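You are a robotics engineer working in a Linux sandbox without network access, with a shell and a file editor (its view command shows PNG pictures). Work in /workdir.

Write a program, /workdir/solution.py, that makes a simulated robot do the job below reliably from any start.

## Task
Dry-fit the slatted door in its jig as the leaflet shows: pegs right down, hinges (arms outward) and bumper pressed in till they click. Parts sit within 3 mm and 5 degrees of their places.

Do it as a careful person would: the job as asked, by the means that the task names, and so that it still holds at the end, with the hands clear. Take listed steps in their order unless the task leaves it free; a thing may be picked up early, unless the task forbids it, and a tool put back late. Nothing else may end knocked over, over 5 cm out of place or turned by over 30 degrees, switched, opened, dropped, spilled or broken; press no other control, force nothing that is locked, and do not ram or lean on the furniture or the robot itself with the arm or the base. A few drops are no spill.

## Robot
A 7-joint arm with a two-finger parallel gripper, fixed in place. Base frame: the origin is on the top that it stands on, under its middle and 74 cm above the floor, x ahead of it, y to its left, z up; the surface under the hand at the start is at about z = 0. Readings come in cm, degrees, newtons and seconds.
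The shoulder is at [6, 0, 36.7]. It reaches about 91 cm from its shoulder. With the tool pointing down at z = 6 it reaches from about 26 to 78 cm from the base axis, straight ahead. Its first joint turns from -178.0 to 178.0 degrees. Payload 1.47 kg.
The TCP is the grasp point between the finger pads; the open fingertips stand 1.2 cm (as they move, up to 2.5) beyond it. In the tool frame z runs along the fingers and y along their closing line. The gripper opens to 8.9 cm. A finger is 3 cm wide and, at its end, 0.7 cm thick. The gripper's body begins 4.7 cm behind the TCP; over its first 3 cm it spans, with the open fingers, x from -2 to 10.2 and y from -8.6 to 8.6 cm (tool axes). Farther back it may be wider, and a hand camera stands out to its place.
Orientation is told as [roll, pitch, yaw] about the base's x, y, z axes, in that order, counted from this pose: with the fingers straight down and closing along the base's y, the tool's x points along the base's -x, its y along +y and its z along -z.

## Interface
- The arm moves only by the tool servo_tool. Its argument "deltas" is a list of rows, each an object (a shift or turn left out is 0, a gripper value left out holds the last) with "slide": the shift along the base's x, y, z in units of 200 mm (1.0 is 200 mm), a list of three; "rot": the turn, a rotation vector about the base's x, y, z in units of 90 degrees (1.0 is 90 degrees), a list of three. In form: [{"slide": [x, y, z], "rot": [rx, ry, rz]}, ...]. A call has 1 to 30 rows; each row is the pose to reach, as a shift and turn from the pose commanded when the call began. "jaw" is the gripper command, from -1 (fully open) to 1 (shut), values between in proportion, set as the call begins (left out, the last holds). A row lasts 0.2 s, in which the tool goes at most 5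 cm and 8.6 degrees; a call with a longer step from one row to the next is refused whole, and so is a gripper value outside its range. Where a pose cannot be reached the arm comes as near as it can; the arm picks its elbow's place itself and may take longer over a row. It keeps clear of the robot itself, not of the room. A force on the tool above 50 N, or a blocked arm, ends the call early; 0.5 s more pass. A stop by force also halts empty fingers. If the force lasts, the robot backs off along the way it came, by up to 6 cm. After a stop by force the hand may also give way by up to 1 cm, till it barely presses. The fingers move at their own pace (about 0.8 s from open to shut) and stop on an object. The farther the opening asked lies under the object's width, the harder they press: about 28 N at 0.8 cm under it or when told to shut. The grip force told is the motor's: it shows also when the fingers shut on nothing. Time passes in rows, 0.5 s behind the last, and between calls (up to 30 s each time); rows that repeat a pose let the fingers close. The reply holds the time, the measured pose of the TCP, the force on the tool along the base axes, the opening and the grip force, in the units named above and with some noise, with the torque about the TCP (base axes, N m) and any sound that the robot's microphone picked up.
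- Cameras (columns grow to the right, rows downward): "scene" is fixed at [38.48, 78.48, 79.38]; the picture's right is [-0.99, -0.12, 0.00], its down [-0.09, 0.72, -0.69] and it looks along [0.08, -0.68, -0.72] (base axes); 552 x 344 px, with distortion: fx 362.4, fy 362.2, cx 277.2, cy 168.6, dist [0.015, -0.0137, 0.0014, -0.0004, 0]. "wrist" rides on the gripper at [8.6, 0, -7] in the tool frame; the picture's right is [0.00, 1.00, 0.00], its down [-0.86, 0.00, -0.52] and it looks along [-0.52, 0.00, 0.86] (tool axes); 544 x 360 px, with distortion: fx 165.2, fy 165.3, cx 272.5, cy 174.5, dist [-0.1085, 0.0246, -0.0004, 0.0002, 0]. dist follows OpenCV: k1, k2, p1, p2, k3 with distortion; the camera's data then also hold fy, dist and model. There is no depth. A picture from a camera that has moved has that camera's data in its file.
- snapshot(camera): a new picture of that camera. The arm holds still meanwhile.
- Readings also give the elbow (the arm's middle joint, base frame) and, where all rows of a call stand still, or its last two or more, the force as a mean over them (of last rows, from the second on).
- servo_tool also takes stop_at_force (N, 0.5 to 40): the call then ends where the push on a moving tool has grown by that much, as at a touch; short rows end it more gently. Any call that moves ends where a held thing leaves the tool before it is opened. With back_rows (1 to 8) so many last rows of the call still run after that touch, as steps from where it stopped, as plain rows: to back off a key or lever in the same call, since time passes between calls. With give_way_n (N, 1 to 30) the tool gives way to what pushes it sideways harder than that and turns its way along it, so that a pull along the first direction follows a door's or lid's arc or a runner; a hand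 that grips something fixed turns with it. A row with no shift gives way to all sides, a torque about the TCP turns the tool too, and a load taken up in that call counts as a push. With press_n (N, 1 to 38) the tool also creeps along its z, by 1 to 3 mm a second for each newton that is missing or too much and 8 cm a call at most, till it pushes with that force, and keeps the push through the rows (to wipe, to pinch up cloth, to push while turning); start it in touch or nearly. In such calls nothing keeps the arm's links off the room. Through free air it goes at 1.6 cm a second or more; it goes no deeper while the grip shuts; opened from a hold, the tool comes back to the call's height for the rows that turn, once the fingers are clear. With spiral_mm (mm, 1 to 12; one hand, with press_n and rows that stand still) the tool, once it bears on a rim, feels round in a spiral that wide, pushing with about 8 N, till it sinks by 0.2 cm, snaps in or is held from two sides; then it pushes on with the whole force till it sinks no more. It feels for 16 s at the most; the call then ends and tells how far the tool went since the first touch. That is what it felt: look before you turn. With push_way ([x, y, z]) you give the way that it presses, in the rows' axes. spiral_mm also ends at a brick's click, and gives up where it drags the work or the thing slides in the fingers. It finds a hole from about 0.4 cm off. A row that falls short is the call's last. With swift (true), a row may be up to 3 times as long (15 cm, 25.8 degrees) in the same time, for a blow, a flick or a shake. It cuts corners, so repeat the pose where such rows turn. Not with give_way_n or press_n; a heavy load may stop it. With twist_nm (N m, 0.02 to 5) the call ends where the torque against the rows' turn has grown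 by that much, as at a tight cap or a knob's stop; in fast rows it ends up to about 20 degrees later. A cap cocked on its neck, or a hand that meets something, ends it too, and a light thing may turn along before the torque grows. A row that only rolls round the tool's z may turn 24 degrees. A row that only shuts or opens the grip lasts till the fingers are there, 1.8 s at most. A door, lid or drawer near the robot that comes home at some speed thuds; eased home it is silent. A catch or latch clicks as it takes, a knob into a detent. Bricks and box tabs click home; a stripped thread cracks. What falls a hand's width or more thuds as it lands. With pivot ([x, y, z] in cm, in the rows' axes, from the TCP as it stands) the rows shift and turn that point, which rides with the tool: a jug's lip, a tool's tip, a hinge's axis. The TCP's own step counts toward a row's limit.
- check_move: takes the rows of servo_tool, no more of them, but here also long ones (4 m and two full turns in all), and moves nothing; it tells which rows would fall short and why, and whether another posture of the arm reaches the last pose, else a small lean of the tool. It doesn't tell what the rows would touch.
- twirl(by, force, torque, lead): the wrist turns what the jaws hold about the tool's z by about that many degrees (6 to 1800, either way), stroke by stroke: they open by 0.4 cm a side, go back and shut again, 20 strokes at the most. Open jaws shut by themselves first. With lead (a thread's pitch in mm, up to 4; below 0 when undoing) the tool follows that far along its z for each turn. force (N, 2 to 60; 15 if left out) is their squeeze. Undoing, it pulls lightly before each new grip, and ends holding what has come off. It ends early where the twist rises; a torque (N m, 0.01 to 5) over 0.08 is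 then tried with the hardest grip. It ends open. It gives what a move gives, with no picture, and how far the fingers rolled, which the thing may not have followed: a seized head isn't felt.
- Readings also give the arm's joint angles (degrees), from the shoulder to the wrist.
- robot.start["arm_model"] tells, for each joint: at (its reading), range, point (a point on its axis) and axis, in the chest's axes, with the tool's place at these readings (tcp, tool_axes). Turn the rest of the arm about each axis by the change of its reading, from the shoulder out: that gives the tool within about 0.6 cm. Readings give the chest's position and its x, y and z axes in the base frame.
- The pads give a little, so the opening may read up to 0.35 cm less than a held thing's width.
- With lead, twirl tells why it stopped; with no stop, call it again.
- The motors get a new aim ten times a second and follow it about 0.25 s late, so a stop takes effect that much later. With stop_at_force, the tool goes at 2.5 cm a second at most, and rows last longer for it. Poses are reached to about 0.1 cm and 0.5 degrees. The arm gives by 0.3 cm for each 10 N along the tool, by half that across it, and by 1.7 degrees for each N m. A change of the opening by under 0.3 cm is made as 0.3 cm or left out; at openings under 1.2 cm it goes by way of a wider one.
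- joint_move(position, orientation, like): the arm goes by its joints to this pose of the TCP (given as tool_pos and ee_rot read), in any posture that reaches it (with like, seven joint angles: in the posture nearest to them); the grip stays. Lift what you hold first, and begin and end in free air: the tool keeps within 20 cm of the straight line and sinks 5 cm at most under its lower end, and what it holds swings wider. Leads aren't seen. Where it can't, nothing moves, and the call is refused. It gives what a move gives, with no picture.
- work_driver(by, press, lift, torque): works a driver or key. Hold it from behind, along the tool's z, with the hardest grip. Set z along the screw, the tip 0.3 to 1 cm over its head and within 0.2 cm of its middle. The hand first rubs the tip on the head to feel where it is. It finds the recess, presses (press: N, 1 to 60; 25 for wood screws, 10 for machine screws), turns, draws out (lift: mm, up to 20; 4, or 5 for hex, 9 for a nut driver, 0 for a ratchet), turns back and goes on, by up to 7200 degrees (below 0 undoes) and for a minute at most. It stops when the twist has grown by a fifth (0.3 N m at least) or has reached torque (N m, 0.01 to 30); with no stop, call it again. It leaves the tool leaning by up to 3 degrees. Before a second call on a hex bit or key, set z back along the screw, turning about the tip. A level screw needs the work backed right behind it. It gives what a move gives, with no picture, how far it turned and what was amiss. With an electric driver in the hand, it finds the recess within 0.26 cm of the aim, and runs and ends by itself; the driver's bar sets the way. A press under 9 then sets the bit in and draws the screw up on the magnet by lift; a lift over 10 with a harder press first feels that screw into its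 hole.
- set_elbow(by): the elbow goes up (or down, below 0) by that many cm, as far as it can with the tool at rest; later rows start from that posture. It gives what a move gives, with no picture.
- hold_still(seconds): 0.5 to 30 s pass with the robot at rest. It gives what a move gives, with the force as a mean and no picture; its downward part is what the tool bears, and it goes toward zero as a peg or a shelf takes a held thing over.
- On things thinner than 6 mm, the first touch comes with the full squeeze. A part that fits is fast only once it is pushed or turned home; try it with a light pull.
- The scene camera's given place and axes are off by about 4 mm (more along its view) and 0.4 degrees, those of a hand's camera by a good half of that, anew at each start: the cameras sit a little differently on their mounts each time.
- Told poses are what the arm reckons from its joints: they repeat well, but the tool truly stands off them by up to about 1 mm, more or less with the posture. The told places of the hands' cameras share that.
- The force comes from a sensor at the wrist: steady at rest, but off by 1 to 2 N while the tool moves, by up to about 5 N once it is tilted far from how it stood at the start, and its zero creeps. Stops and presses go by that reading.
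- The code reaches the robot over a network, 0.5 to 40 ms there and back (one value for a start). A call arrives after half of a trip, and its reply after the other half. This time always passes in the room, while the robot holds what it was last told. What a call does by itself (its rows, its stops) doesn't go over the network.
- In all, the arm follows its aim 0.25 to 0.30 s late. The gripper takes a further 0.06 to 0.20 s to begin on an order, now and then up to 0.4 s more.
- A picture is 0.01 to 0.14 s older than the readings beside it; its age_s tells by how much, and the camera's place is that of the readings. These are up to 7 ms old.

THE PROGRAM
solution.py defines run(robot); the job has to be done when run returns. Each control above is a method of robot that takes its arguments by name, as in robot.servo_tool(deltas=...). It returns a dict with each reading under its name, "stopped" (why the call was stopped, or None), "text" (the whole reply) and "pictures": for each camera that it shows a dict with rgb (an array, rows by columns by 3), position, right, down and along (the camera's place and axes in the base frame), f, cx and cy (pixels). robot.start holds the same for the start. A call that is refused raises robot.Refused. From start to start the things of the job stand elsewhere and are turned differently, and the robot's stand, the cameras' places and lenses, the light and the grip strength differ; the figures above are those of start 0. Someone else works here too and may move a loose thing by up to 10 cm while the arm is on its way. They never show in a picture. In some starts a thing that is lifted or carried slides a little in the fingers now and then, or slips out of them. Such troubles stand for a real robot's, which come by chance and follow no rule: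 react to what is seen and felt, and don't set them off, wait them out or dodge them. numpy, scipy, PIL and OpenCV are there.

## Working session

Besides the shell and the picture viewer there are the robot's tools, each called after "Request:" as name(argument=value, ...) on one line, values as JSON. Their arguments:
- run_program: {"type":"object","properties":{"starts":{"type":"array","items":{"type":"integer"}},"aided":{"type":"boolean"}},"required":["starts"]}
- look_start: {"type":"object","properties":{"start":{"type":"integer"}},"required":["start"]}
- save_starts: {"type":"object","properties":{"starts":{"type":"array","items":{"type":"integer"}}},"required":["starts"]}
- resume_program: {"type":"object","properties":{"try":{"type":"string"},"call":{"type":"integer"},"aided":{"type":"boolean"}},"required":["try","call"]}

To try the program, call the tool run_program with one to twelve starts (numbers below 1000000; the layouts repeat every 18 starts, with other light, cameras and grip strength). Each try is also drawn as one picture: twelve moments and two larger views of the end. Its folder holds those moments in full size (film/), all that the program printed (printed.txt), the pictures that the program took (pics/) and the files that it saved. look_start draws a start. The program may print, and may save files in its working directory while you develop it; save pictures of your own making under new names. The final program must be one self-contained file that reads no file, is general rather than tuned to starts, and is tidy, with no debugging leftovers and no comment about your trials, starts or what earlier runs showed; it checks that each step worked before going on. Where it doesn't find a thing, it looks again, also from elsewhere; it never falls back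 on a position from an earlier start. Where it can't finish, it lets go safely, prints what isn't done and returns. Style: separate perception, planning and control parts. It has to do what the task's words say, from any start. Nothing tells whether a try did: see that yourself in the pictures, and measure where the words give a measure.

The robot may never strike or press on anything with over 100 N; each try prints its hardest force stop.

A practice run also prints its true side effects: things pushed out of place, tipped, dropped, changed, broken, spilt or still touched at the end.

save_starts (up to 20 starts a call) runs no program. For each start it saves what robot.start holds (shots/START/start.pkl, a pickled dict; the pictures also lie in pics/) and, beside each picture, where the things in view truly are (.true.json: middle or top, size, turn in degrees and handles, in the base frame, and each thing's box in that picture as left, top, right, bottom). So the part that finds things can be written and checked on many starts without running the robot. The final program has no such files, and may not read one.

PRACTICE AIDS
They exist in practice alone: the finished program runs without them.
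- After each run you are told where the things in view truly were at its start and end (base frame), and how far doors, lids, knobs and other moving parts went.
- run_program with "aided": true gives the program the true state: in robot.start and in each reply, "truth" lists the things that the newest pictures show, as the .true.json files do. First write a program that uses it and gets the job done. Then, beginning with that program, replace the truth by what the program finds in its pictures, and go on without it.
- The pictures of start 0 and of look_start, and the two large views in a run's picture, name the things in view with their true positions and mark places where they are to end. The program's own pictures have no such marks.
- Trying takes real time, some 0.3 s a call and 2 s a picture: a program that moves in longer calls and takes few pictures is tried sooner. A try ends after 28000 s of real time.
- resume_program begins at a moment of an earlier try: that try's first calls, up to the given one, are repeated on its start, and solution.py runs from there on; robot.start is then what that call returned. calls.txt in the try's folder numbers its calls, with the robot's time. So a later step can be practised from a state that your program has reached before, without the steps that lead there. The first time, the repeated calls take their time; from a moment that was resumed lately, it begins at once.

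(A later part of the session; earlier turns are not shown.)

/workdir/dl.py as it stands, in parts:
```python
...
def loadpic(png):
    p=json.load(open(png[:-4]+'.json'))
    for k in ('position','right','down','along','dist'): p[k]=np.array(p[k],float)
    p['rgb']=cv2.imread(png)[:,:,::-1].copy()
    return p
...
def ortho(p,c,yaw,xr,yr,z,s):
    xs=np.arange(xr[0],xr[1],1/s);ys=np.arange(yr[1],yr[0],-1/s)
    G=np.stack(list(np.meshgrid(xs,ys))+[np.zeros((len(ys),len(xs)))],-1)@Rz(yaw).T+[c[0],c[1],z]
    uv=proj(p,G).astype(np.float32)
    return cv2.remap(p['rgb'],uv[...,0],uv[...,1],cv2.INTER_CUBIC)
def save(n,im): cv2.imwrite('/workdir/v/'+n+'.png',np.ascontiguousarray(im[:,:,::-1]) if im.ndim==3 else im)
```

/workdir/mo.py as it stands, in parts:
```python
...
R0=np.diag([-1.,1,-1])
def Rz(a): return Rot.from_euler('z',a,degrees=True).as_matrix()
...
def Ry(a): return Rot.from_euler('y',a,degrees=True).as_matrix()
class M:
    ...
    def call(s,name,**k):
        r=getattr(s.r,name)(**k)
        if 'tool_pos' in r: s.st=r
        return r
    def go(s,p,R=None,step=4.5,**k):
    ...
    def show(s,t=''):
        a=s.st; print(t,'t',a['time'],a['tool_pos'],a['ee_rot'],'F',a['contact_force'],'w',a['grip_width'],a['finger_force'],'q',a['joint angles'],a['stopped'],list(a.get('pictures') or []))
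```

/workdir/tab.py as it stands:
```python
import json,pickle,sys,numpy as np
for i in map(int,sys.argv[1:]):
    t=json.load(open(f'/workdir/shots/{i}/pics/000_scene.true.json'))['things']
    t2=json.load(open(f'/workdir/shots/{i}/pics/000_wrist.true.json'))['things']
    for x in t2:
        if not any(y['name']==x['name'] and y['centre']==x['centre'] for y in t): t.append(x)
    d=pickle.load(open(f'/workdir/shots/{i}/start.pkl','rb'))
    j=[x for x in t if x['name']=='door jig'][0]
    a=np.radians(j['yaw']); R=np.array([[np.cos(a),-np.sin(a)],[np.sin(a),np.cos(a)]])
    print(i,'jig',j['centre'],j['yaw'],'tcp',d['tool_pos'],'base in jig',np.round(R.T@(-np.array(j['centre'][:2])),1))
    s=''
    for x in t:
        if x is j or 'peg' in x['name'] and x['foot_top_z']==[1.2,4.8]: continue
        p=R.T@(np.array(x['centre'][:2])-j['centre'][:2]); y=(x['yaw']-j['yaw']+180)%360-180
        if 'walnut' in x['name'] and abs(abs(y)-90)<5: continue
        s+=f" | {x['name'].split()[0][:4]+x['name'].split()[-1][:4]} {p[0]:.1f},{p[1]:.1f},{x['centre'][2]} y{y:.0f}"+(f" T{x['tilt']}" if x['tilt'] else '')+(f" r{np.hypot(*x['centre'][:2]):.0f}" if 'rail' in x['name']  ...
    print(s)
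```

View /workdir/v/a.png

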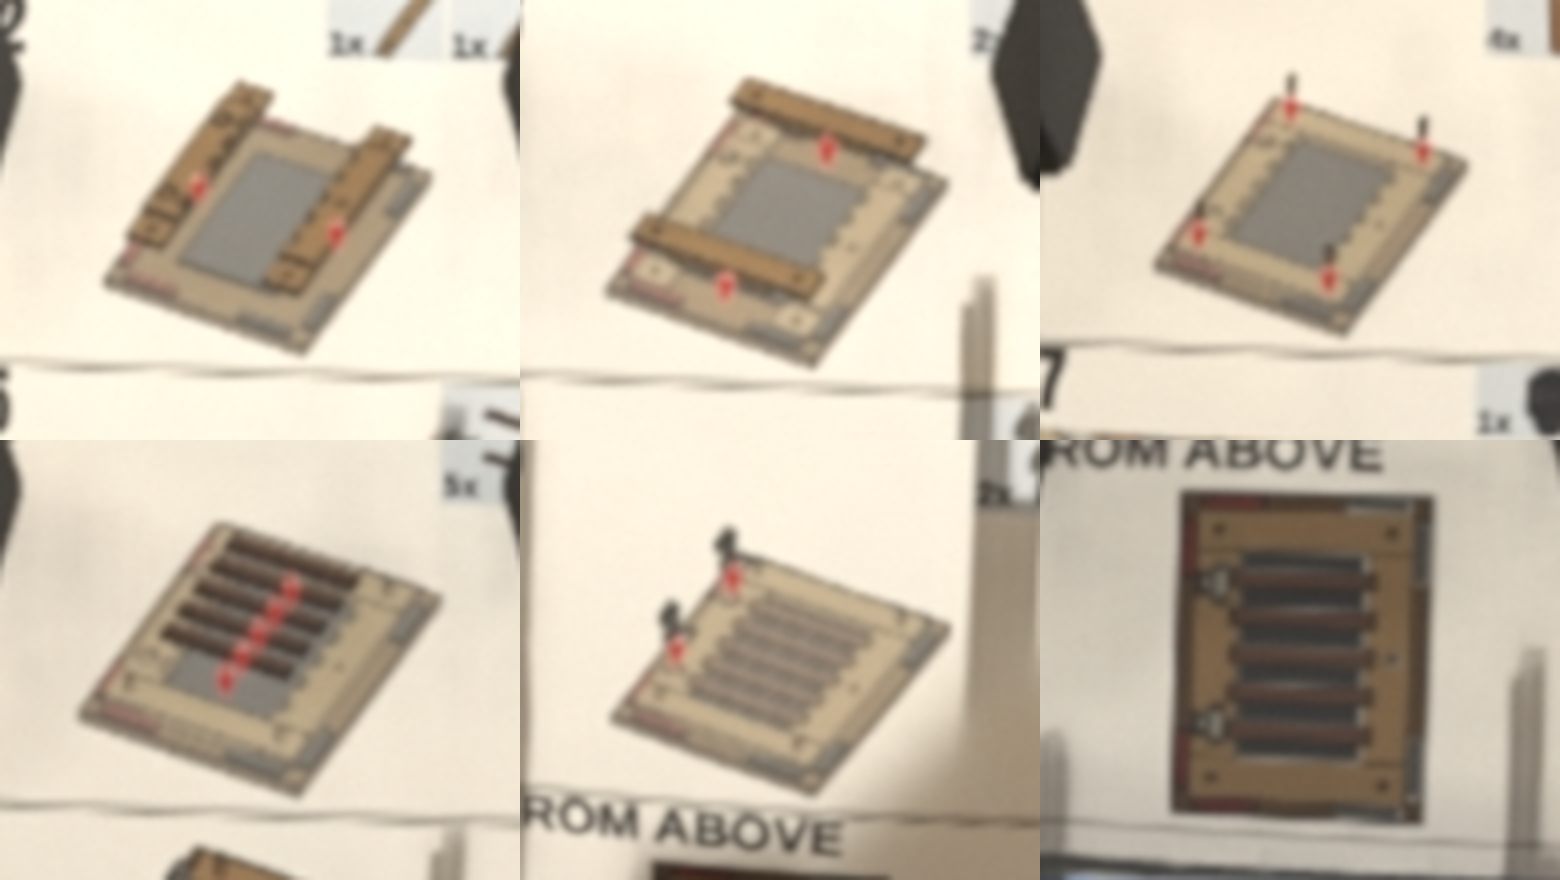

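View /workdir/v/b.png

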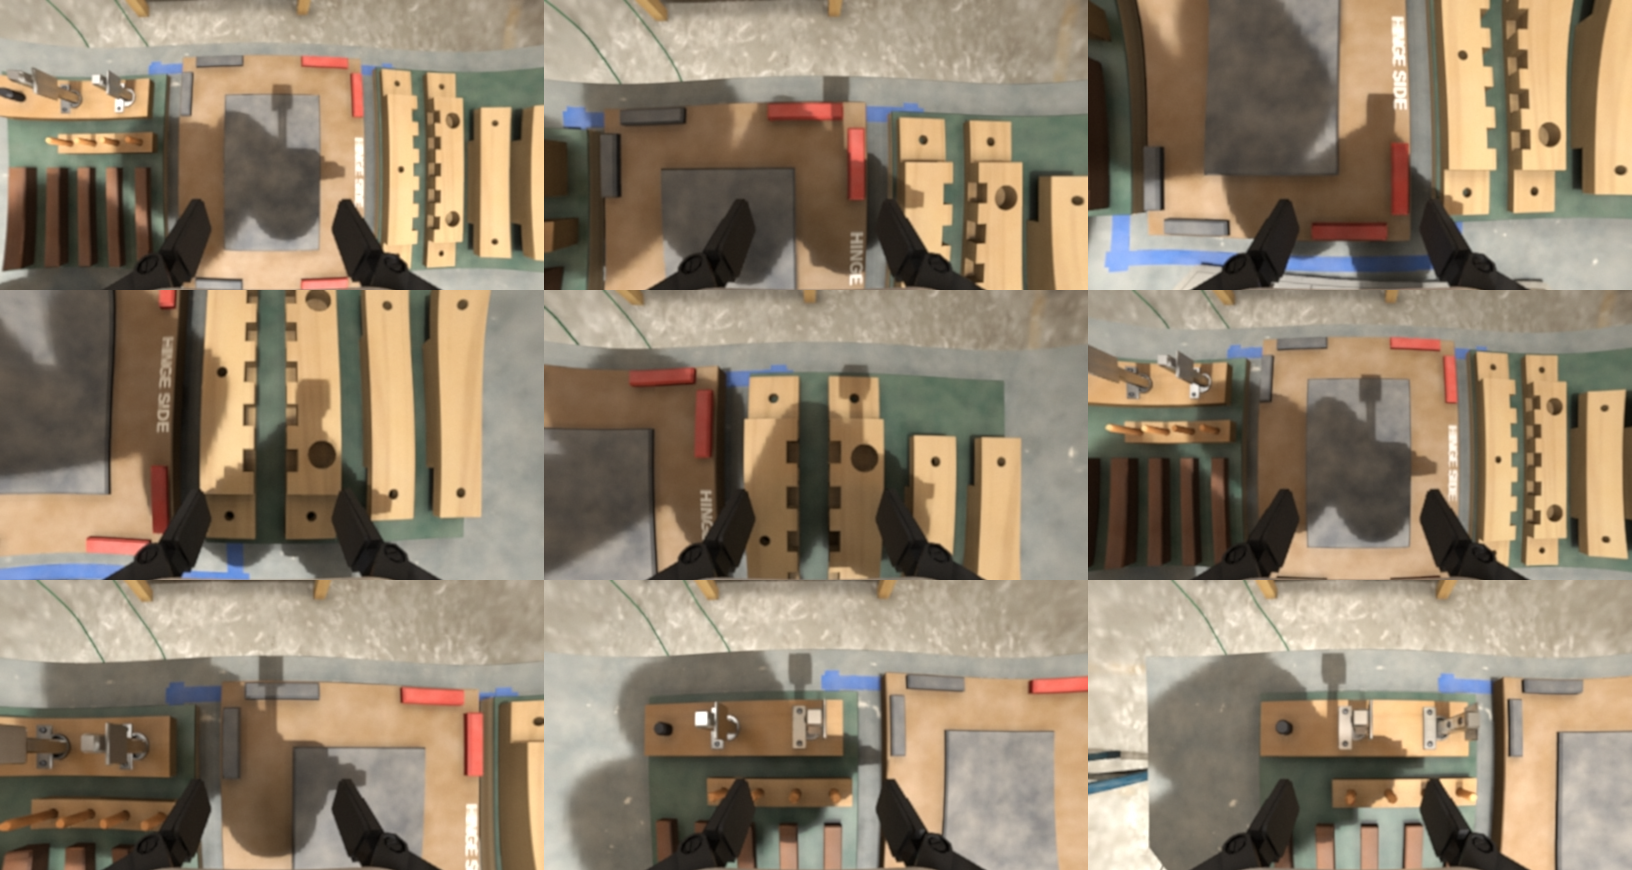

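```bash
cd /workdir; python3 -c "
from dl import *
for i in range(18):
    p=loadpic(f'shots/{i}/pics/000_wrist.png'); g=p['rgb'].astype(float).mean(2)
    gx=np.hypot(cv2.Sobel(g,-1,1,0,ksize=1),cv2.Sobel(g,-1,0,1,ksize=1))
    g2=cv2.GaussianBlur(g,(0,0),1.5); gx2=np.hypot(cv2.Sobel(g2,-1,1,0,ksize=1),cv2.Sobel(g2,-1,0,1,ksize=1))
    s=loadpic(f'shots/{i}/pics/000_scene.png')
    print(i,round(np.percentile(gx,99.5)/np.percentile(gx2,99.5),2),'noise',np.round(np.median(np.abs(cv2.Laplacian(g[320:350,200:340],-1))),2),p['rgb'][320:350,200:340].mean((0,1)).round(),p['f'],p['fy'],p['cx'],p['cy'],p['dist'][:2],s['f'],s['dist'][:2])
"
```

```text
0 1.58 noise 1.33 [162. 151. 139.] 165.2 165.3 272.5 174.5 [-0.1085  0.0246] 362.4 [ 0.015  -0.0137]
1 2.48 noise 1.67 [202. 195. 177.] 165.2 165.3 272.5 174.5 [-0.1085  0.0246] 329.2 [ 0.015  -0.0137]
2 1.91 noise 1.33 [236. 222. 211.] 165.2 165.3 272.5 174.5 [-0.1085  0.0246] 348.1 [ 0.015  -0.0137]
3 1.85 noise 4.33 [140. 132. 119.] 165.2 165.3 272.5 174.5 [-0.1085  0.0246] 467.7 [ 0.015  -0.0137]
4 2.54 noise 4.0 [210. 197. 185.] 165.2 165.3 272.5 174.5 [-0.1085  0.0246] 328.1 [ 0.015  -0.0137]
5 1.78 noise 1.33 [196. 203. 205.] 165.2 165.3 272.5 174.5 [-0.1085  0.0246] 340.9 [ 0.015  -0.0137]
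6 2.14 noise 3.0 [168. 169. 164.] 165.2 165.3 272.5 174.5 [-0.1085  0.0246] 355.2 [ 0.015  -0.0137]
7 1.69 noise 2.33 [131. 119. 108.] 165.2 165.3 272.5 174.5 [-0.1085  0.0246] 357.5 [ 0.015  -0.0137]
8 2.23 noise 1.67 [203. 209. 210.] 165.2 165.3 272.5 174.5 [-0.1085  0.0246] 348.0 [ 0.015  -0.0137]
9 2.16 noise 1.67 [137. 126. 108.] 165.2 165.3 272.5 174.5 [-0.1085  0.0246] 467.7 [ 0.015  -0.0137]
10 1.75 noise 1.0 [139. 129. 120.] 165.2 165.3 272.5 174.5 [-0.1085  0.0246] 467.7 [ 0.015  -0.0137]
11 2.1 noise 1.33 [150. 132. 114.] 165.2 165.3 272.5 174.5 [-0.1085  0.0246] 361.8 [ 0.015  -0.0137]
12 1.93 noise 2.67 [168. 169. 155.] 165.2 165.3 272.5 174.5 [-0.1085  0.0246] 380.4 [ 0.015  -0.0137]
13 2.07 noise 4.0 [204. 196. 184.] 165.2 165.3 272.5 174.5 [-0.1085  0.0246] 410.1 [ 0.015  -0.0137]
14 1.57 noise 3.33 [136. 128. 119.] 165.2 165.3 272.5 174.5 [-0.1085  0.0246] 467.7 [ 0.015  -0.0137]
15 2.26 noise 1.67 [161. 158. 151.] 165.2 165.3 272.5 174.5 [-0.1085  0.0246] 399.6 [ 0.015  -0.0137]
16 2.0 noise 2.33 [155. 161. 158.] 165.2 165.3 272.5 174.5 [-0.1085  0.0246] 339.1 [ 0.015  -0.0137]
17 1.9 noise 2.0 [127. 126. 115.] 165.2 165.3 272.5 174.5 [-0.1085  0.0246] 311.6 [ 0.015  -0.0137]
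```

Request:
save_starts(starts=[18,20,27,33,34,45,51,1000])

```text
shots/18: start.pkl, pics/000_scene.true.json, pics/000_wrist.true.json
shots/20: start.pkl, pics/000_scene.true.json, pics/000_wrist.true.json
shots/27: start.pkl, pics/000_scene.true.json, pics/000_wrist.true.json
shots/33: start.pkl, pics/000_scene.true.json, pics/000_wrist.true.json
shots/34: start.pkl, pics/000_scene.true.json, pics/000_wrist.true.json
shots/45: start.pkl, pics/000_scene.true.json, pics/000_wrist.true.json
shots/51: start.pkl, pics/000_scene.true.json, pics/000_wrist.true.json
shots/1000: start.pkl, pics/000_scene.true.json, pics/000_wrist.true.json
```

```bash
cd /workdir; python3 tab.py 18 20 27 33 34 45 51 1000
```

```text
18 jig [48.8, 7.8, 1.4] 135.0 tcp [45.23, -9.89, 29.42] base in jig [29. 40.]
 | hingstil -27.9,-0.5,2.1 y0 | bumpstil -19.9,-0.4,2.1 y0 | halfrail -35.7,1.5,2.1 y90 r75 | halfrail -43.2,1.5,2.1 y90 r82 | preshing 22.7,-11.5,4.5 y0 | preshing 31.7,-11.5,4.5 y0
20 jig [52.3, 11.3, 1.4] 135.0 tcp [44.72, -12.03, 33.17] base in jig [29. 45.]
 | hingstil -27.9,-0.5,2.1 y0 | bumpstil -19.9,-0.6,2.1 y0 | halfrail -35.7,1.5,2.1 y90 r78 | halfrail -46.6,-0.2,2.0 y-69 T14 r88 | preshing 17.8,-19.0,1.9 y-116 T79 | preshing 31.7,-11.6,4.5 y0
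27 jig [55.9, 7.8, 1.4] 135.0 tcp [44.06, 30.15, 35.29] base in jig [34. 45.]
 | hingstil -27.9,-0.4,2.1 y0 | bumpstil -19.9,-0.4,2.1 y0 | halfrail -35.6,1.6,2.1 y90 r82 | halfrail -43.1,1.6,2.1 y90 r89 | preshing 20.4,-17.7,2.0 y-78 T77 | preshing 33.4,-17.7,1.6 y173 T87 | pushbump 39.0,-11.5,2.6 y0 | slatboar 30.0,0.0,1.3 y0
33 jig [48.8, 7.8, 1.4] 135.0 tcp [44.83, -11.48, 30.48] base in jig [29. 40.]
 | hingstil -29.1,0.2,2.1 y2 | bumpstil -21.1,0.5,2.1 y2 | halfrail -37.0,1.9,2.1 y92 r76 | halfrail -44.5,1.6,2.1 y92 r83 | preshing 21.1,-17.8,1.6 y-3 T87 | preshing 32.0,-17.7,2.0 y-68 T78
34 jig [45.0, -19.0, 1.4] 90.0 tcp [44.38, -28.45, 33.02] base in jig [19. 45.]
 | hingstil -28.4,1.0,2.1 y-1 | bumpstil -20.4,0.9,2.1 y-1 | halfrail -36.2,3.1,2.1 y89 r69 | halfrail -46.9,-5.3,2.1 y-112 T15 r83 | preshing 15.9,-10.0,2.4 y167 T96 | preshing 32.8,-17.6,2.1 y-102 T77
45 jig [55.9, 7.8, 1.4] 135.0 tcp [21.67, 47.63, 30.88] base in jig [34. 45.]
 | hingstil -27.9,-0.4,2.1 y0 | bumpstil -19.9,-0.4,2.1 y0 | halfrail -35.6,1.6,2.1 y90 r82 | halfrail -43.1,1.6,2.1 y90 r89 | preshing 20.4,-17.7,2.0 y-78 T77 | preshing 33.4,-17.7,1.6 y173 T87
51 jig [48.8, 7.8, 1.4] 135.0 tcp [45.9, -6.0, 27.17] base in jig [29. 40.]
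 | hingstil -29.1,0.2,2.1 y2 | bumpstil -21.1,0.5,2.1 y2 | halfrail -37.0,1.9,2.1 y92 r76 | halfrail -44.5,1.6,2.1 y92 r83 | preshing 21.1,-17.8,1.6 y-3 T87 | preshing 32.0,-17.7,2.0 y-68 T78
1000 jig [48.8, 7.8, 1.4] 135.0 tcp [38.14, 27.43, 27.19] base in jig [29. 40.]
 | hingstil -27.9,-0.5,2.1 y0 | bumpstil -19.9,-0.4,2.1 y0 | halfrail -35.7,1.5,2.1 y90 r75 | halfrail -44.9,-2.2,2.1 y82 r85 | preshing 20.8,-17.5,2.0 y-67 T77 | preshing 31.7,-11.5,4.5 y0 | pushbump 39.0,-11.5,2.6 y0 | slatboar 30.0,0.0,1.3 y0
```

```bash
cd /workdir; cat > solution.py <<'E'
import sys; sys.path.insert(0,'/workdir')
from mo import *
cam=np.array([8.6,0,-7.])
def run(robot):
    m=M(robot); T=robot.start['truth']
    jig=[t for t in T if t['name']=='door jig'][0]
    J=Rz(jig['yaw']); c=np.array(jig['centre'][:2]+[0])
    def view(pc,yaw,tilt=0,tag=''):
        # camera at pc (jig frame), looking toward jig heading yaw; tilt>0 looks flatter
        R=J@Rz(yaw)@Ry(-tilt)@R0
        p=c+J@np.array(pc,float)-R@cam
        if p[2]<12 or m.p[2]<12:
            m.go([*m.p[:2],max(m.p[2],14)]); m.go([*p[:2],max(p[2],14)],R)
        m.go(p,R,stop_at_force=5) if p[2]<12 else m.go(p,R)
        m.call('hold_still',seconds=0.5)
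        if m.st['stopped'] or np.linalg.norm(m.p-p)>0.5: m.show('short')
        m.call('snapshot',camera='wrist')
    m.go([*m.p[:2],40]); m.go([45,12,40],J@Rz(180)@R0); m.go([45,15,25],J@Rz(90)@R0)
    H=[J.T@(np.array(t['centre'])-c) for t in T if 'hinge' in t['name'] and 'stile' not in t['name']]
    H.sort(key=lambda h:h[0])
    def around(h,yaw,d,z,tilt):
        view([h[0]-d*np.cos(np.radians(yaw)),h[1]-d*np.sin(np.radians(yaw)),z],yaw,tilt)
    if H[0][2]>4:
        for yaw in (0,45,90,135,180):
            around(H[0] if yaw<100 else H[1],yaw,5.5,14.5,20)
        around(H[0],90,8,9.5,32)
        around(H[0],90,0,17,0)
        around([39.7,-11.5],180,5,9.5,15)
        around([39.7,-11.5],135,5,9.5,15)
        around([33,-4],135,5,12,10)
        for yaw in (180,90,0):
            for x,y in ((-9,-13),(-9,9),(9,9),(9,-13),(-22,-13),(-22,0),(-22,11)):
                around([x,y],yaw,7,15.5,0)
        for x,y in ((-38,8),(-38,-4)): around([x,y],135,12,15.5,10)
        for x,y in ((22,7),(32,7)): around([x,y],90,7,16.5,0)
        m.go([45,15,25],J@Rz(90)@R0)
        view([0,-15,32],90,0)
    else:
        for yaw in (0,45,90,135,180):
            for h in H: around(h,yaw,4,11.5,20)
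        for h in H: around(h,90,7,7,35)
        for h in H: around(h,90,0,14,0)
    m.call('snapshot',camera='scene')
E
```

```text
(no output)
```

Request:
run_program(starts=[1,15], aided=true)

```text
start 1: the program ran to its end; ended at 243 s after 183 calls; force stops 0; side effects: none; picture: runs/005_start1/film.png
truly, at the start (base frame, cm): door jig middle [52.3, 4.2, 1.4], turned 135.0 degrees; hinge stile middle [72.4, -16.1, 2.1], turned 135.0 degrees; bumper stile middle [66.7, -10.4, 2.1], turned 135.0 degrees; half-lap rail middle [76.4, -23.0, 2.1], turned -135.0 degrees; half-lap rail middle [83.9, -29.0, 2.1], turned 39.0 degrees; walnut slat middle [34.3, 14.0, 1.8], turned -132.0 degrees; walnut slat middle [30.5, 17.3, 1.8], turned -132.0 degrees; walnut slat middle [26.8, 20.6, 1.8], turned -132.0 degrees; walnut slat middle [23.0, 23.9, 1.8], turned -132.0 degrees; walnut slat middle [19.3, 27.2, 1.8], turned -132.0 degrees; corner peg middle [42.0, 22.7, 3.0], turned 138.0 degrees; corner peg middle [39.0, 25.4, 3.0], turned 138.0 degrees; corner peg middle [36.0, 28.0, 3.0], turned 138.0 degrees; corner peg middle [33.0, 30.7, 3.0], turned 138.0 degrees; press-in hinge middle [44.6, 29.7, 4.5], turned 138.0 degrees; press-in hinge middle [37.9, 35.7, 4.5], turned 138.0 degrees
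truly, at the end (base frame, cm): door jig middle [52.3, 4.2, 1.4], turned 135.0 degrees; hinge stile middle [72.4, -16.1, 2.1], turned 135.0 degrees; bumper stile middle [66.7, -10.4, 2.1], turned 135.0 degrees; half-lap rail middle [76.4, -23.0, 2.1], turned -135.0 degrees; half-lap rail middle [83.9, -29.0, 2.1], turned 39.0 degrees; walnut slat middle [34.3, 14.0, 1.8], turned -132.0 degrees; walnut slat middle [30.5, 17.3, 1.8], turned -132.0 degrees; walnut slat middle [26.8, 20.6, 1.8], turned -132.0 degrees; walnut slat middle [23.0, 23.9, 1.8], turned -132.0 degrees; walnut slat middle [19.3, 27.2, 1.8], turned -132.0 degrees; corner peg middle [42.0, 22.7, 3.0], turned 138.0 degrees; corner peg middle [39.0, 25.4, 3.0], turned 138.0 degrees; corner peg middle [36.0, 28.0, 3.0], turned 138.0 degrees; corner peg middle [33.0, 30.7, 3.0], turned 138.0 degrees; press-in hinge middle [44.6, 29.7, 4.5], turned 138.0 degrees; press-in hinge middle [37.9, 35.7, 4.5], turned 139.0 degrees
short t 67.1 [32.35, 35.31, 8.11] [-0.3, -15.2, -89.8] F [-0.3, 0.3, 0.8] w 8.88 0.2 q [-70.1, -47.5, 125.3, 120.0, 39.7, 51.4, -60.3] None []
short t 229.2 [74.72, -24.49, 13.87] [0.3, -10.2, -90.0] F [-0.1, 0.2, 0.3] w 8.88 0.1 q [-175.9, -88.6, 92.4, 38.3, 78.9, 83.7, -123.7] None []
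short t 234.9 [35.08, 9.77, 13.96] [0.4, -0.8, -130.6] F [-0.1, 0.2, 0.3] w 8.88 0.1 q [-61.4, -86.6, 86.2, 154.0, 84.2, 88.3, -84.8] None []
short t 238.3 [35.09, 9.77, 14.09] [0.4, -0.8, -130.7] F [-0.2, 0.1, 0.1] w 8.88 0.1 q [-61.4, -86.6, 86.0, 154.0, 84.0, 88.3, -84.8] None []

start 15: the program ran to its end; ended at 104 s after 74 calls; force stops 0; side effects: none; picture: runs/005_start15/film.png
truly, at the start (base frame, cm): door jig middle [48.8, 7.8, 1.4], turned 135.0 degrees; hinge stile middle [69.2, -12.9, 2.1], turned 137.0 degrees; bumper stile middle [63.4, -7.5, 2.1], turned 137.0 degrees; half-lap rail middle [73.6, -19.7, 2.1], turned -133.0 degrees; half-lap rail middle [79.1, -24.8, 2.1], turned -133.0 degrees; walnut slat middle [29.6, 16.8, 1.8], turned -135.0 degrees; walnut slat middle [26.0, 20.4, 1.8], turned -135.0 degrees; walnut slat middle [22.5, 23.9, 1.8], turned -135.0 degrees; walnut slat middle [19.0, 27.4, 1.8], turned -135.0 degrees; walnut slat middle [15.4, 31.0, 1.8], turned -135.0 degrees; corner peg middle [37.8, 25.1, 3.0], turned 135.0 degrees; corner peg middle [35.0, 27.9, 3.0], turned 135.0 degrees; corner peg middle [32.2, 30.8, 3.0], turned 135.0 degrees; corner peg middle [29.4, 33.6, 3.0], turned 135.0 degrees; press-in hinge middle [46.5, 35.3, 1.6], turned 132.0 degrees; press-in hinge middle [38.7, 42.9, 2.0], turned 67.0 degrees
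truly, at the end (base frame, cm): door jig middle [48.8, 7.8, 1.4], turned 135.0 degrees; hinge stile middle [69.2, -12.9, 2.1], turned 137.0 degrees; bumper stile middle [63.4, -7.5, 2.1], turned 137.0 degrees; half-lap rail middle [73.6, -19.7, 2.1], turned -133.0 degrees; half-lap rail middle [79.1, -24.8, 2.1], turned -133.0 degrees; walnut slat middle [29.6, 16.8, 1.8], turned -135.0 degrees; walnut slat middle [26.0, 20.4, 1.8], turned -135.0 degrees; walnut slat middle [22.5, 23.9, 1.8], turned -135.0 degrees; walnut slat middle [19.0, 27.4, 1.8], turned -135.0 degrees; walnut slat middle [15.4, 31.0, 1.8], turned -135.0 degrees; corner peg middle [37.8, 25.1, 3.0], turned 135.0 degrees; corner peg middle [32.2, 30.8, 3.0], turned 135.0 degrees; corner peg middle [29.4, 33.6, 3.0], turned 135.0 degrees; press-in hinge middle [46.5, 35.3, 1.6], turned 132.0 degrees; press-in hinge middle [38.7, 42.9, 2.0], turned 67.0 degrees; push-in bumper middle [29.4, 43.5, 2.6], turned 135.0 degrees
```

```bash
cd /workdir; ls runs/005_start1/pics | head -8 | tr '\n' ' '; python3 -c "
from dl import *
fs=sorted(glob.glob('runs/005_start1/pics/*wrist.png'))[1:]
ims=[cv2.imread(f)[:,:,::-1] for f in fs]
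def cr(im,x=272,y=150,w=200,h=220,s=2.5): return cv2.resize(im[max(0,y-h//2):max(0,y-h//2)+h,x-w//2:x+w//2][::-1,::-1],None,fx=s,fy=s,interpolation=cv2.INTER_CUBIC)
save('a',np.vstack([np.hstack([cr(ims[i],y=110) for i in (0,1,2)]),np.hstack([cr(ims[3],y=110),cr(ims[4],y=110),cr(ims[5],y=140)])]))
fs=sorted(glob.glob('runs/005_start15/pics/*wrist.png'))[1:]
ims=[cv2.imread(f)[:,:,::-1] for f in fs]
save('b',np.vstack([np.hstack([cr(ims[i],y=y,w=180,h=160,s=2.2) for i,y in r]) for r in (((0,105),(2,105),(4,105),(6,105)),((1,105),(3,105),(5,105),(7,105)),((10,150),(11,150),(12,80),(13,80)))]))
"
```

```text
000_scene.json 000_scene.png 000_wrist.json 000_wrist.png 010_wrist.json 010_wrist.png 016_wrist.json 016_wrist.png 
```

View /workdir/v/a.png

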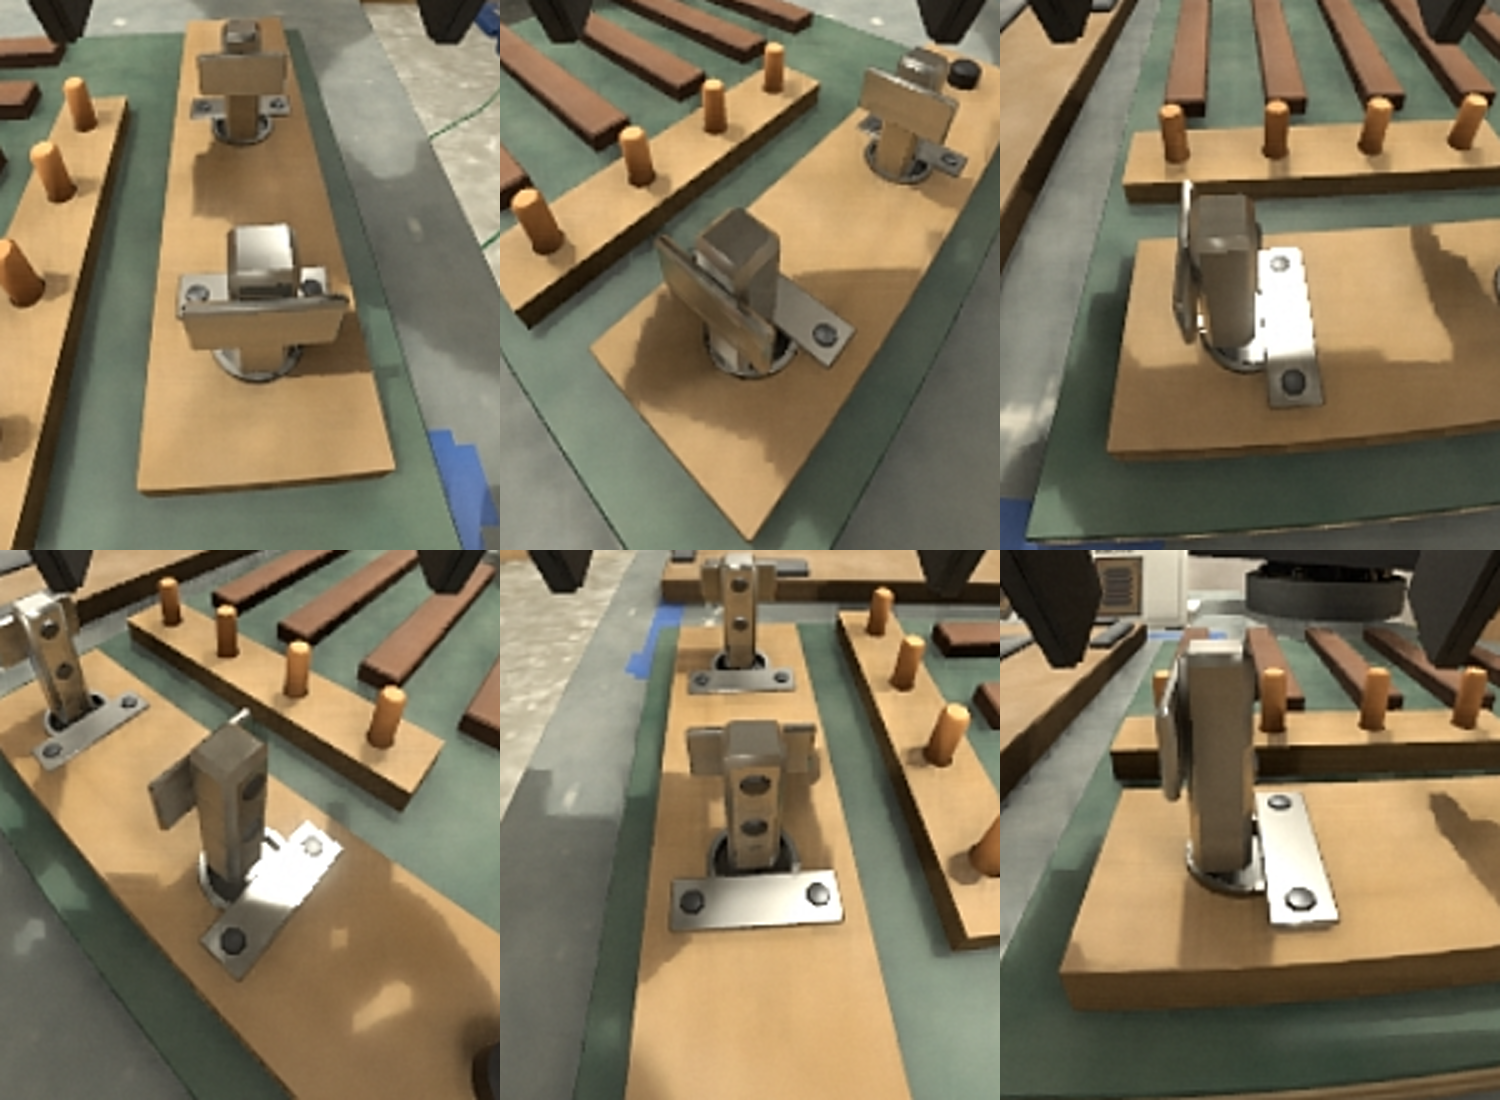

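View /workdir/v/b.png

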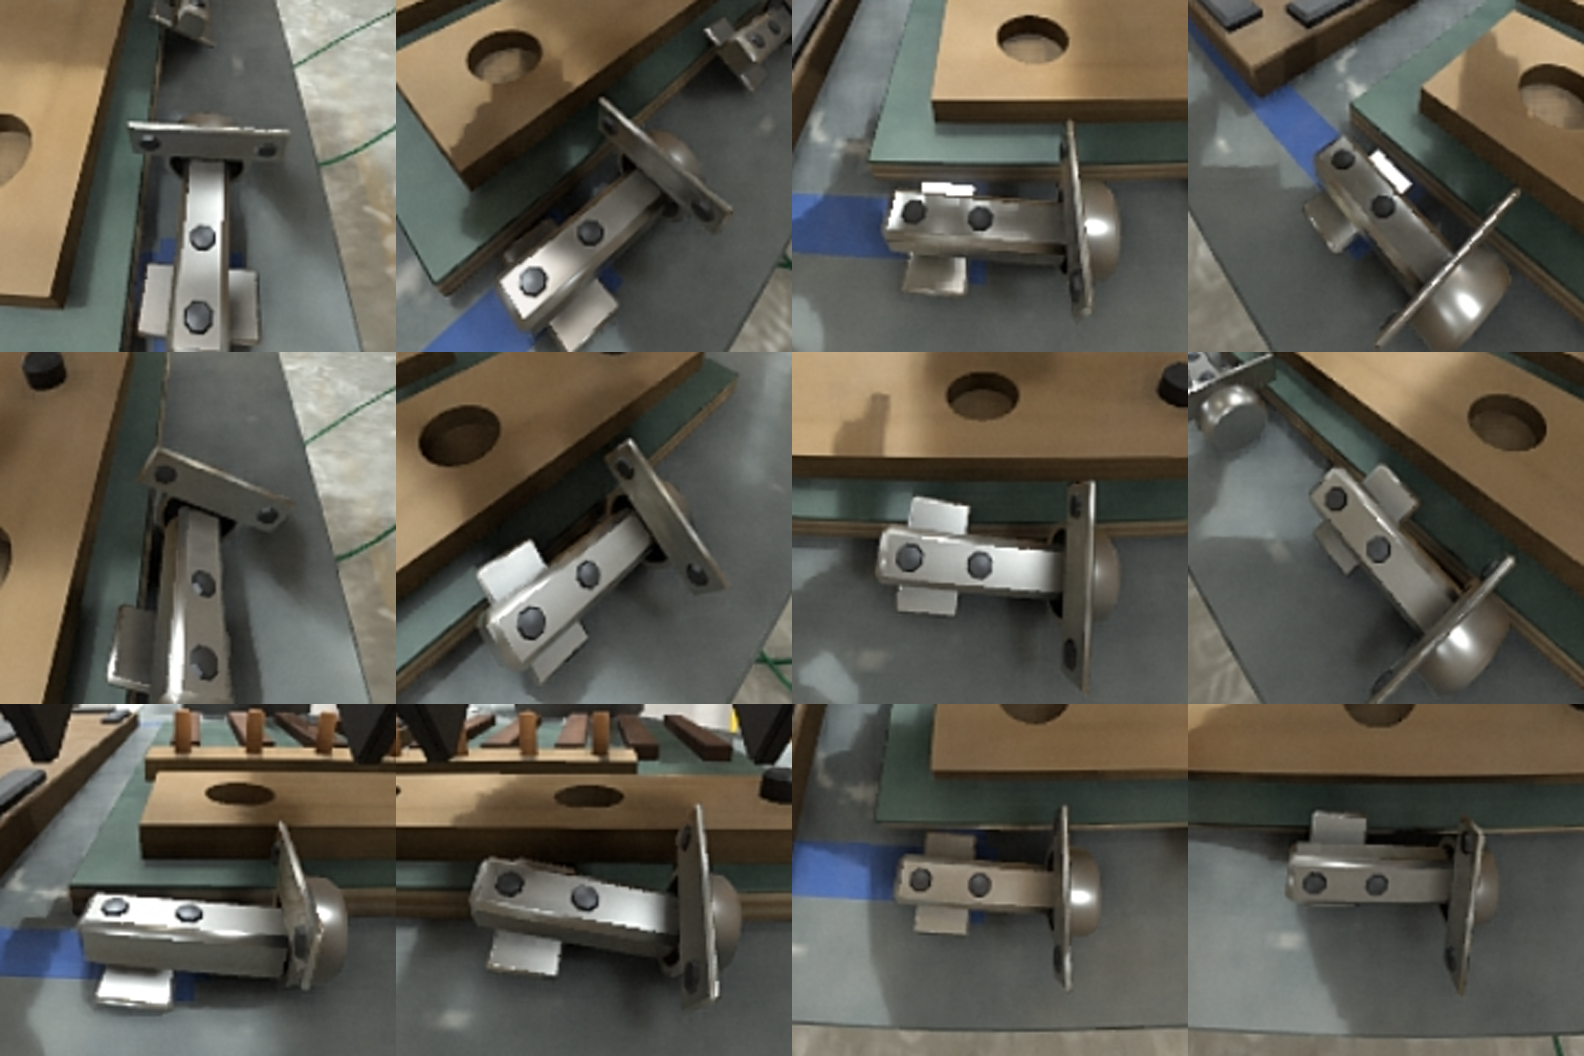

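```bash
cd /workdir; cat >> dl.py <<'E'
def grid(im,xr,yr,s,step=1):
    im=np.ascontiguousarray(im); o=im.copy()
    for x in np.arange(np.ceil(xr[0]/step)*step,xr[1],step):
        u=int(round((x-xr[0])*s)); cv2.line(o,(u,0),(u,im.shape[0]),(0,255,255),1); cv2.putText(im,f'{x:g}',(u+1,10),0,0.35,(255,255,0),1)
    for y in np.arange(np.ceil(yr[0]/step)*step,yr[1],step):
        v=int(round((yr[1]-y)*s)); cv2.line(o,(0,v),(im.shape[1],v),(0,255,255),1); cv2.putText(im,f'{y:g}',(1,v-1),0,0.35,(255,255,0),1)
    return cv2.addWeighted(im,0.75,o,0.25,0)
E
python3 -c "
from dl import *
fs=sorted(glob.glob('runs/005_start1/pics/*wrist.png'))[1:]
P=[loadpic(f) for f in fs]
for i,p in enumerate(P): print(i,np.round((p['position']-[52.3,4.2,0])@Rz(135)).astype(int),end=' ')
def o(i,c,xr,yr,z,s=45): return grid(ortho(P[i],c,135,xr,yr,z,s),xr,yr,s)
c=(52.3,4.2); b=(66.7,-10.4)
A=np.hstack([o(21,b,(-12,4),(-17,1),3.0),o(17,c,(-16,1),(-19,-1),2.7)])
save('a',A)
"
```

```text
0 [ 18 -13  15] 1 [ 20 -16  15] 2 [ 23 -18  15] 3 [ 36 -16  15] 4 [ 38 -12  15] 5 [ 23 -21  10] 6 [ 24 -13  17] 7 [ 45 -12   9] 8 [ 43 -15  13] 9 [37 -8 12] 10 [ -2 -13  15] 11 [-2  9 15] 12 [16  9 16] 13 [ 16 -13  16] 14 [-15 -13  16] 15 [-15   0  16] 16 [-15  11  15] 17 [ -9 -20  15] 18 [-9  2 16] 19 [ 9  2 16] 20 [  9 -20  16] 21 [-22 -20  15] 22 [-22  -7  15] 23 [-22   4  15] 24 [-16 -13  15] 25 [-16   9  16] 26 [ 2  9 15] 27 [  2 -13  16] 28 [-29 -13  16] 29 [-29   0  16] 30 [-29  11  16] 31 [-30   0  16] 32 [-29  -2  19] 33 [17  0 21] 34 [17  0 21] 35 [  0 -15  32] 
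```

View /workdir/v/a.png

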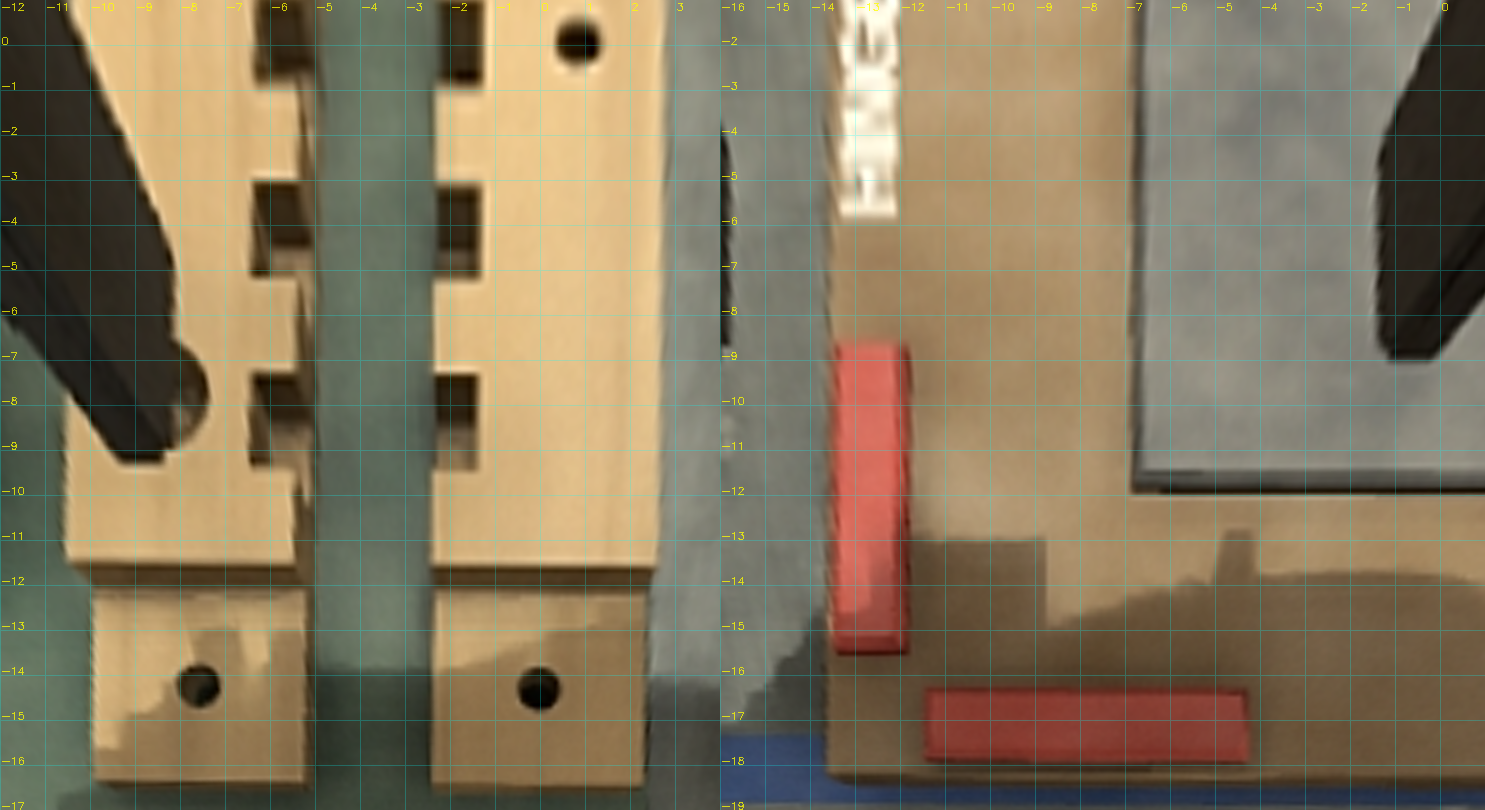

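```bash
cd /workdir; cat > kin.py <<'E'
import numpy as np
from scipy.spatial.transform import Rotation as Rot
def rodr(w):
    return __import__('cv2').Rodrigues(np.asarray(w,float))[0]
class Kin:
    def __init__(s,st):
        m=st['arm_model']; s.at=np.array(m['at']); s.rng=np.array(m['range']); C=np.array(st['chest axes']).T; o=np.array(st['chest position'])
        s.pt=np.array(m['point'])@C.T+o; s.ax=np.array(m['axis'])@C.T; s.ax/=np.linalg.norm(s.ax,axis=1)[:,None]
        s.tcp=C@m['tcp']+o; s.R=C@np.array(m['tool_axes']).T
    def fk(s,q):
        R=np.eye(3); t=np.zeros(3); P=[];A=[]
        for i in range(7):
            P.append(R@s.pt[i]+t); A.append(R@s.ax[i])
            Q=rodr(s.ax[i]*np.radians(q[i]-s.at[i])); t=t+R@(s.pt[i]-Q@s.pt[i]); R=R@Q
        return R@s.tcp+t,R@s.R,np.array(P),np.array(A)
    def ik(s,p,R,q):
        q=np.array(q,float)
        for it in range(100):
            t,Q,P,A=s.fk(q); e=np.r_[p-t,20*Rot.from_matrix(R@Q.T).as_rotvec()]
            if np.abs(e).max()<1e-3: break
            J=np.r_[np.cross(A,t-P).T,20*A.T]; J[:,2]=0
            d=np.degrees(J.T@np.linalg.solve(J@J.T+0.5*np.eye(6),e)); q+=d/max(1,np.abs(d).max()/15)
        return q,np.abs(e).max()
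E
cat > solution.py <<'E'
import sys; sys.path.insert(0,'/workdir')
from mo import *
from kin import *
def run(robot):
    m=M(robot); k=Kin(robot.start)
    def sh(t): a=m.st; print(t,a['time'],a['tool_pos'],a['ee_rot'],'F',a['contact_force'],'w',a['grip_width'],a['finger_force'],np.round(a['joint angles']).astype(int),a['stopped'] or '')
    def jm(p,yaw):
        az=np.degrees(np.arctan2(p[1],p[0]-6)); q,e=k.ik(np.array(p),Rz(yaw)@R0,[az,10,0,120,0,50,(az-yaw)%360-180])
        m.jm(p,Rz(yaw)@R0,like=list(q)); sh('jm '+str(np.round(q).astype(int)))
    m.go([*m.p[:2],38]); sh('up')
    jm([45,10,36],-135); jm([52,4,12],-135)
    for p in ([70,-14,12],[30,17,12],[25,40,12],[52,4,12]):
        m.go(p); sh('go')
    jm([52,4,9],-135)
    R=Rz(-135)@R0
    for d in ([0.3,0,0],[0.33,0.03,0],[0,0,-1]):
        for i in range(2):
            m.go(np.array([52,4,9])+d,R); sh('fine')
        m.call('hold_still',seconds=1); sh('hold')
    for w in (8.9,7,5,3.5,2,1,0):
        m.call('servo_tool',deltas=[{}]*4,jaw=1-2*w/8.9)
        m.go([52,4,6],R); m.call('snapshot',camera='wrist')
        m.go([52,4,3],R,step=0.2,stop_at_force=4); sh('touch')
        if w==0: print(m.st['text'])
        m.go([52,4,6],R)
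    print(m.call('servo_tool',deltas=[{}]*12,press_n=10)['text'])
    m.call('hold_still',seconds=1); sh('hold')
    m.call('servo_tool',deltas=[{}]*2); sh('plain')
    m.call('servo_tool',deltas=[{'slide':[0,0,0.05]}]*2); sh('up1')
E
```

```text
(no output)
```

Request:
run_program(starts=[1])

```text
start 1: the program ran to its end; ended at 71 s after 56 calls; force stops 0; side effects: none; picture: runs/006_start1/film.png
truly, at the start (base frame, cm): door jig middle [52.3, 4.2, 1.4], turned 135.0 degrees; hinge stile middle [72.4, -16.1, 2.1], turned 135.0 degrees; bumper stile middle [66.7, -10.4, 2.1], turned 135.0 degrees; half-lap rail middle [76.4, -23.0, 2.1], turned -135.0 degrees; half-lap rail middle [83.9, -29.0, 2.1], turned 39.0 degrees; walnut slat middle [34.3, 14.0, 1.8], turned -132.0 degrees; walnut slat middle [30.5, 17.3, 1.8], turned -132.0 degrees; walnut slat middle [26.8, 20.6, 1.8], turned -132.0 degrees; walnut slat middle [23.0, 23.9, 1.8], turned -132.0 degrees; walnut slat middle [19.3, 27.2, 1.8], turned -132.0 degrees; corner peg middle [42.0, 22.7, 3.0], turned 138.0 degrees; corner peg middle [39.0, 25.4, 3.0], turned 138.0 degrees; corner peg middle [36.0, 28.0, 3.0], turned 138.0 degrees; corner peg middle [33.0, 30.7, 3.0], turned 138.0 degrees; press-in hinge middle [44.6, 29.7, 4.5], turned 138.0 degrees; press-in hinge middle [37.9, 35.7, 4.5], turned 138.0 degrees
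truly, at the end (base frame, cm): door jig middle [52.3, 4.2, 1.4], turned 135.0 degrees; hinge stile middle [72.4, -16.1, 2.1], turned 135.0 degrees; bumper stile middle [66.7, -10.4, 2.1], turned 135.0 degrees; half-lap rail middle [76.4, -23.0, 2.1], turned -135.0 degrees; half-lap rail middle [83.9, -29.0, 2.1], turned 39.0 degrees; walnut slat middle [34.3, 14.0, 1.8], turned -132.0 degrees; walnut slat middle [30.5, 17.3, 1.8], turned -132.0 degrees; walnut slat middle [26.8, 20.6, 1.8], turned -132.0 degrees; walnut slat middle [23.0, 23.9, 1.8], turned -132.0 degrees; walnut slat middle [19.3, 27.2, 1.8], turned -132.0 degrees; corner peg middle [42.0, 22.7, 3.0], turned 138.0 degrees; press-in hinge middle [44.6, 29.7, 4.5], turned 138.0 degrees; press-in hinge middle [37.9, 35.7, 4.5], turned 138.0 degrees; slat parts board middle [31.6, 26.0, 1.3], turned 138.0 degrees; door leaflet middle [32.3, -22.0, 13.3], turned 137.0 degrees; frame parts board middle [74.9, -18.6, 0.6], turned 135.0 degrees
the tool changed by as much as was asked; the commanded pose now lies on the row's line, as far along as the tool got
touch 48.0 [52.03, 3.93, 5.06] [-0.1, 0.1, -135.0] F [0.1, -0.1, 0.3] w 3.48 0.0 [  4  31   1 129  -1  20 -39] stopped in row 7: the force on the tool changed by as much as was asked; the commanded pose now lies on the row's line, as far along as the tool got
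touch 53.2 [52.01, 4.03, 5.11] [-0.1, 0.2, -135.0] F [-0.2, -0.3, 0.6] w 2.0 0.0 [  4  31   1 129  -1  20 -39] stopped in row 7: the force on the tool changed by as much as was asked; the commanded pose now lies on the row's line, as far along as the tool got
touch 58.5 [52.02, 3.99, 5.09] [-0.1, 0.2, -135.0] F [-0.2, -0.2, 0.9] w 1.0 0.1 [  4  31   1 129  -1  20 -39] stopped in row 7: the force on the tool changed by as much as was asked; the commanded pose now lies on the row's line, as far along as the tool got
touch 63.6 [52.04, 4.03, 5.03] [0.0, 0.2, -135.0] F [-0.2, -0.2, 0.9] w 0.0 22.3 [  4  31   1 129  -2  20 -39] stopped in row 7: the force on the tool changed by as much as was asked; the commanded pose now lies on the row's line, as far along as the tool got
time: 63.6
tool_pos: [52.04, 4.03, 5.03]
ee_rot: [0.0, 0.2, -135.0]
contact_force: [-0.2, -0.2, 0.9]
torque: [0.01, -0.02, 0.01]
grip_width: 0.0
finger_force: 22.3
joint angles: [3.5, 30.8, 1.2, 129.1, -1.5, 20.0, -39.1]
elbow: [25.5, 1.3, 59.22]
joints allow a turn about the tool's z of: [260.0, -180.0]
chest position: [-0.01, 0.01, 36.7]
chest axes: [[1.0, 0.0, 0.0], [0.0, 1.0, 0.0], [0.0, 0.0, 1.0]]
stopped in row 7: the force on the tool changed by as much as was asked; the commanded pose now lies on the row's line, as far along as the tool got
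time: 67.4
tool_pos: [52.0, 3.96, 5.01]
ee_rot: [-0.1, -0.1, -134.9]
contact_force: [-4.8, -0.7, 10.5]
mean force: [-3.86, -0.42, 8.53]
torque: [0.09, -0.02, 0.03]
grip_width: 0.0
finger_force: 22.8
joint angles: [3.5, 30.9, 1.2, 128.9, -1.7, 20.5, -38.9]
elbow: [25.49, 1.31, 59.19]
joints allow a turn about the tool's z of: [260.0, -180.0]
chest position: [-0.02, 0.01, 36.7]
chest axes: [[1.0, 0.0, 0.0002], [0.0, 1.0, 0.0], [-0.0002, 0.0, 1.0]]
hold 68.9 [52.0, 3.96, 5.01] [-0.1, -0.1, -134.9] F [-5.0, -0.6, 10.7] w 0.0 22.3 [  4  31   1 129  -2  20 -39] 
plain 69.9 [52.0, 3.96, 5.01] [-0.1, -0.1, -134.9] F [-4.9, -0.5, 10.4] w 0.0 23.0 [  4  31   1 129  -2  20 -39] 
up1 70.8 [52.0, 3.96, 5.62] [-0.1, -0.3, -134.9] F [-0.2, 0.3, 0.0] w 0.0 22.8 [  4  30   1 129  -2  21 -39]
```

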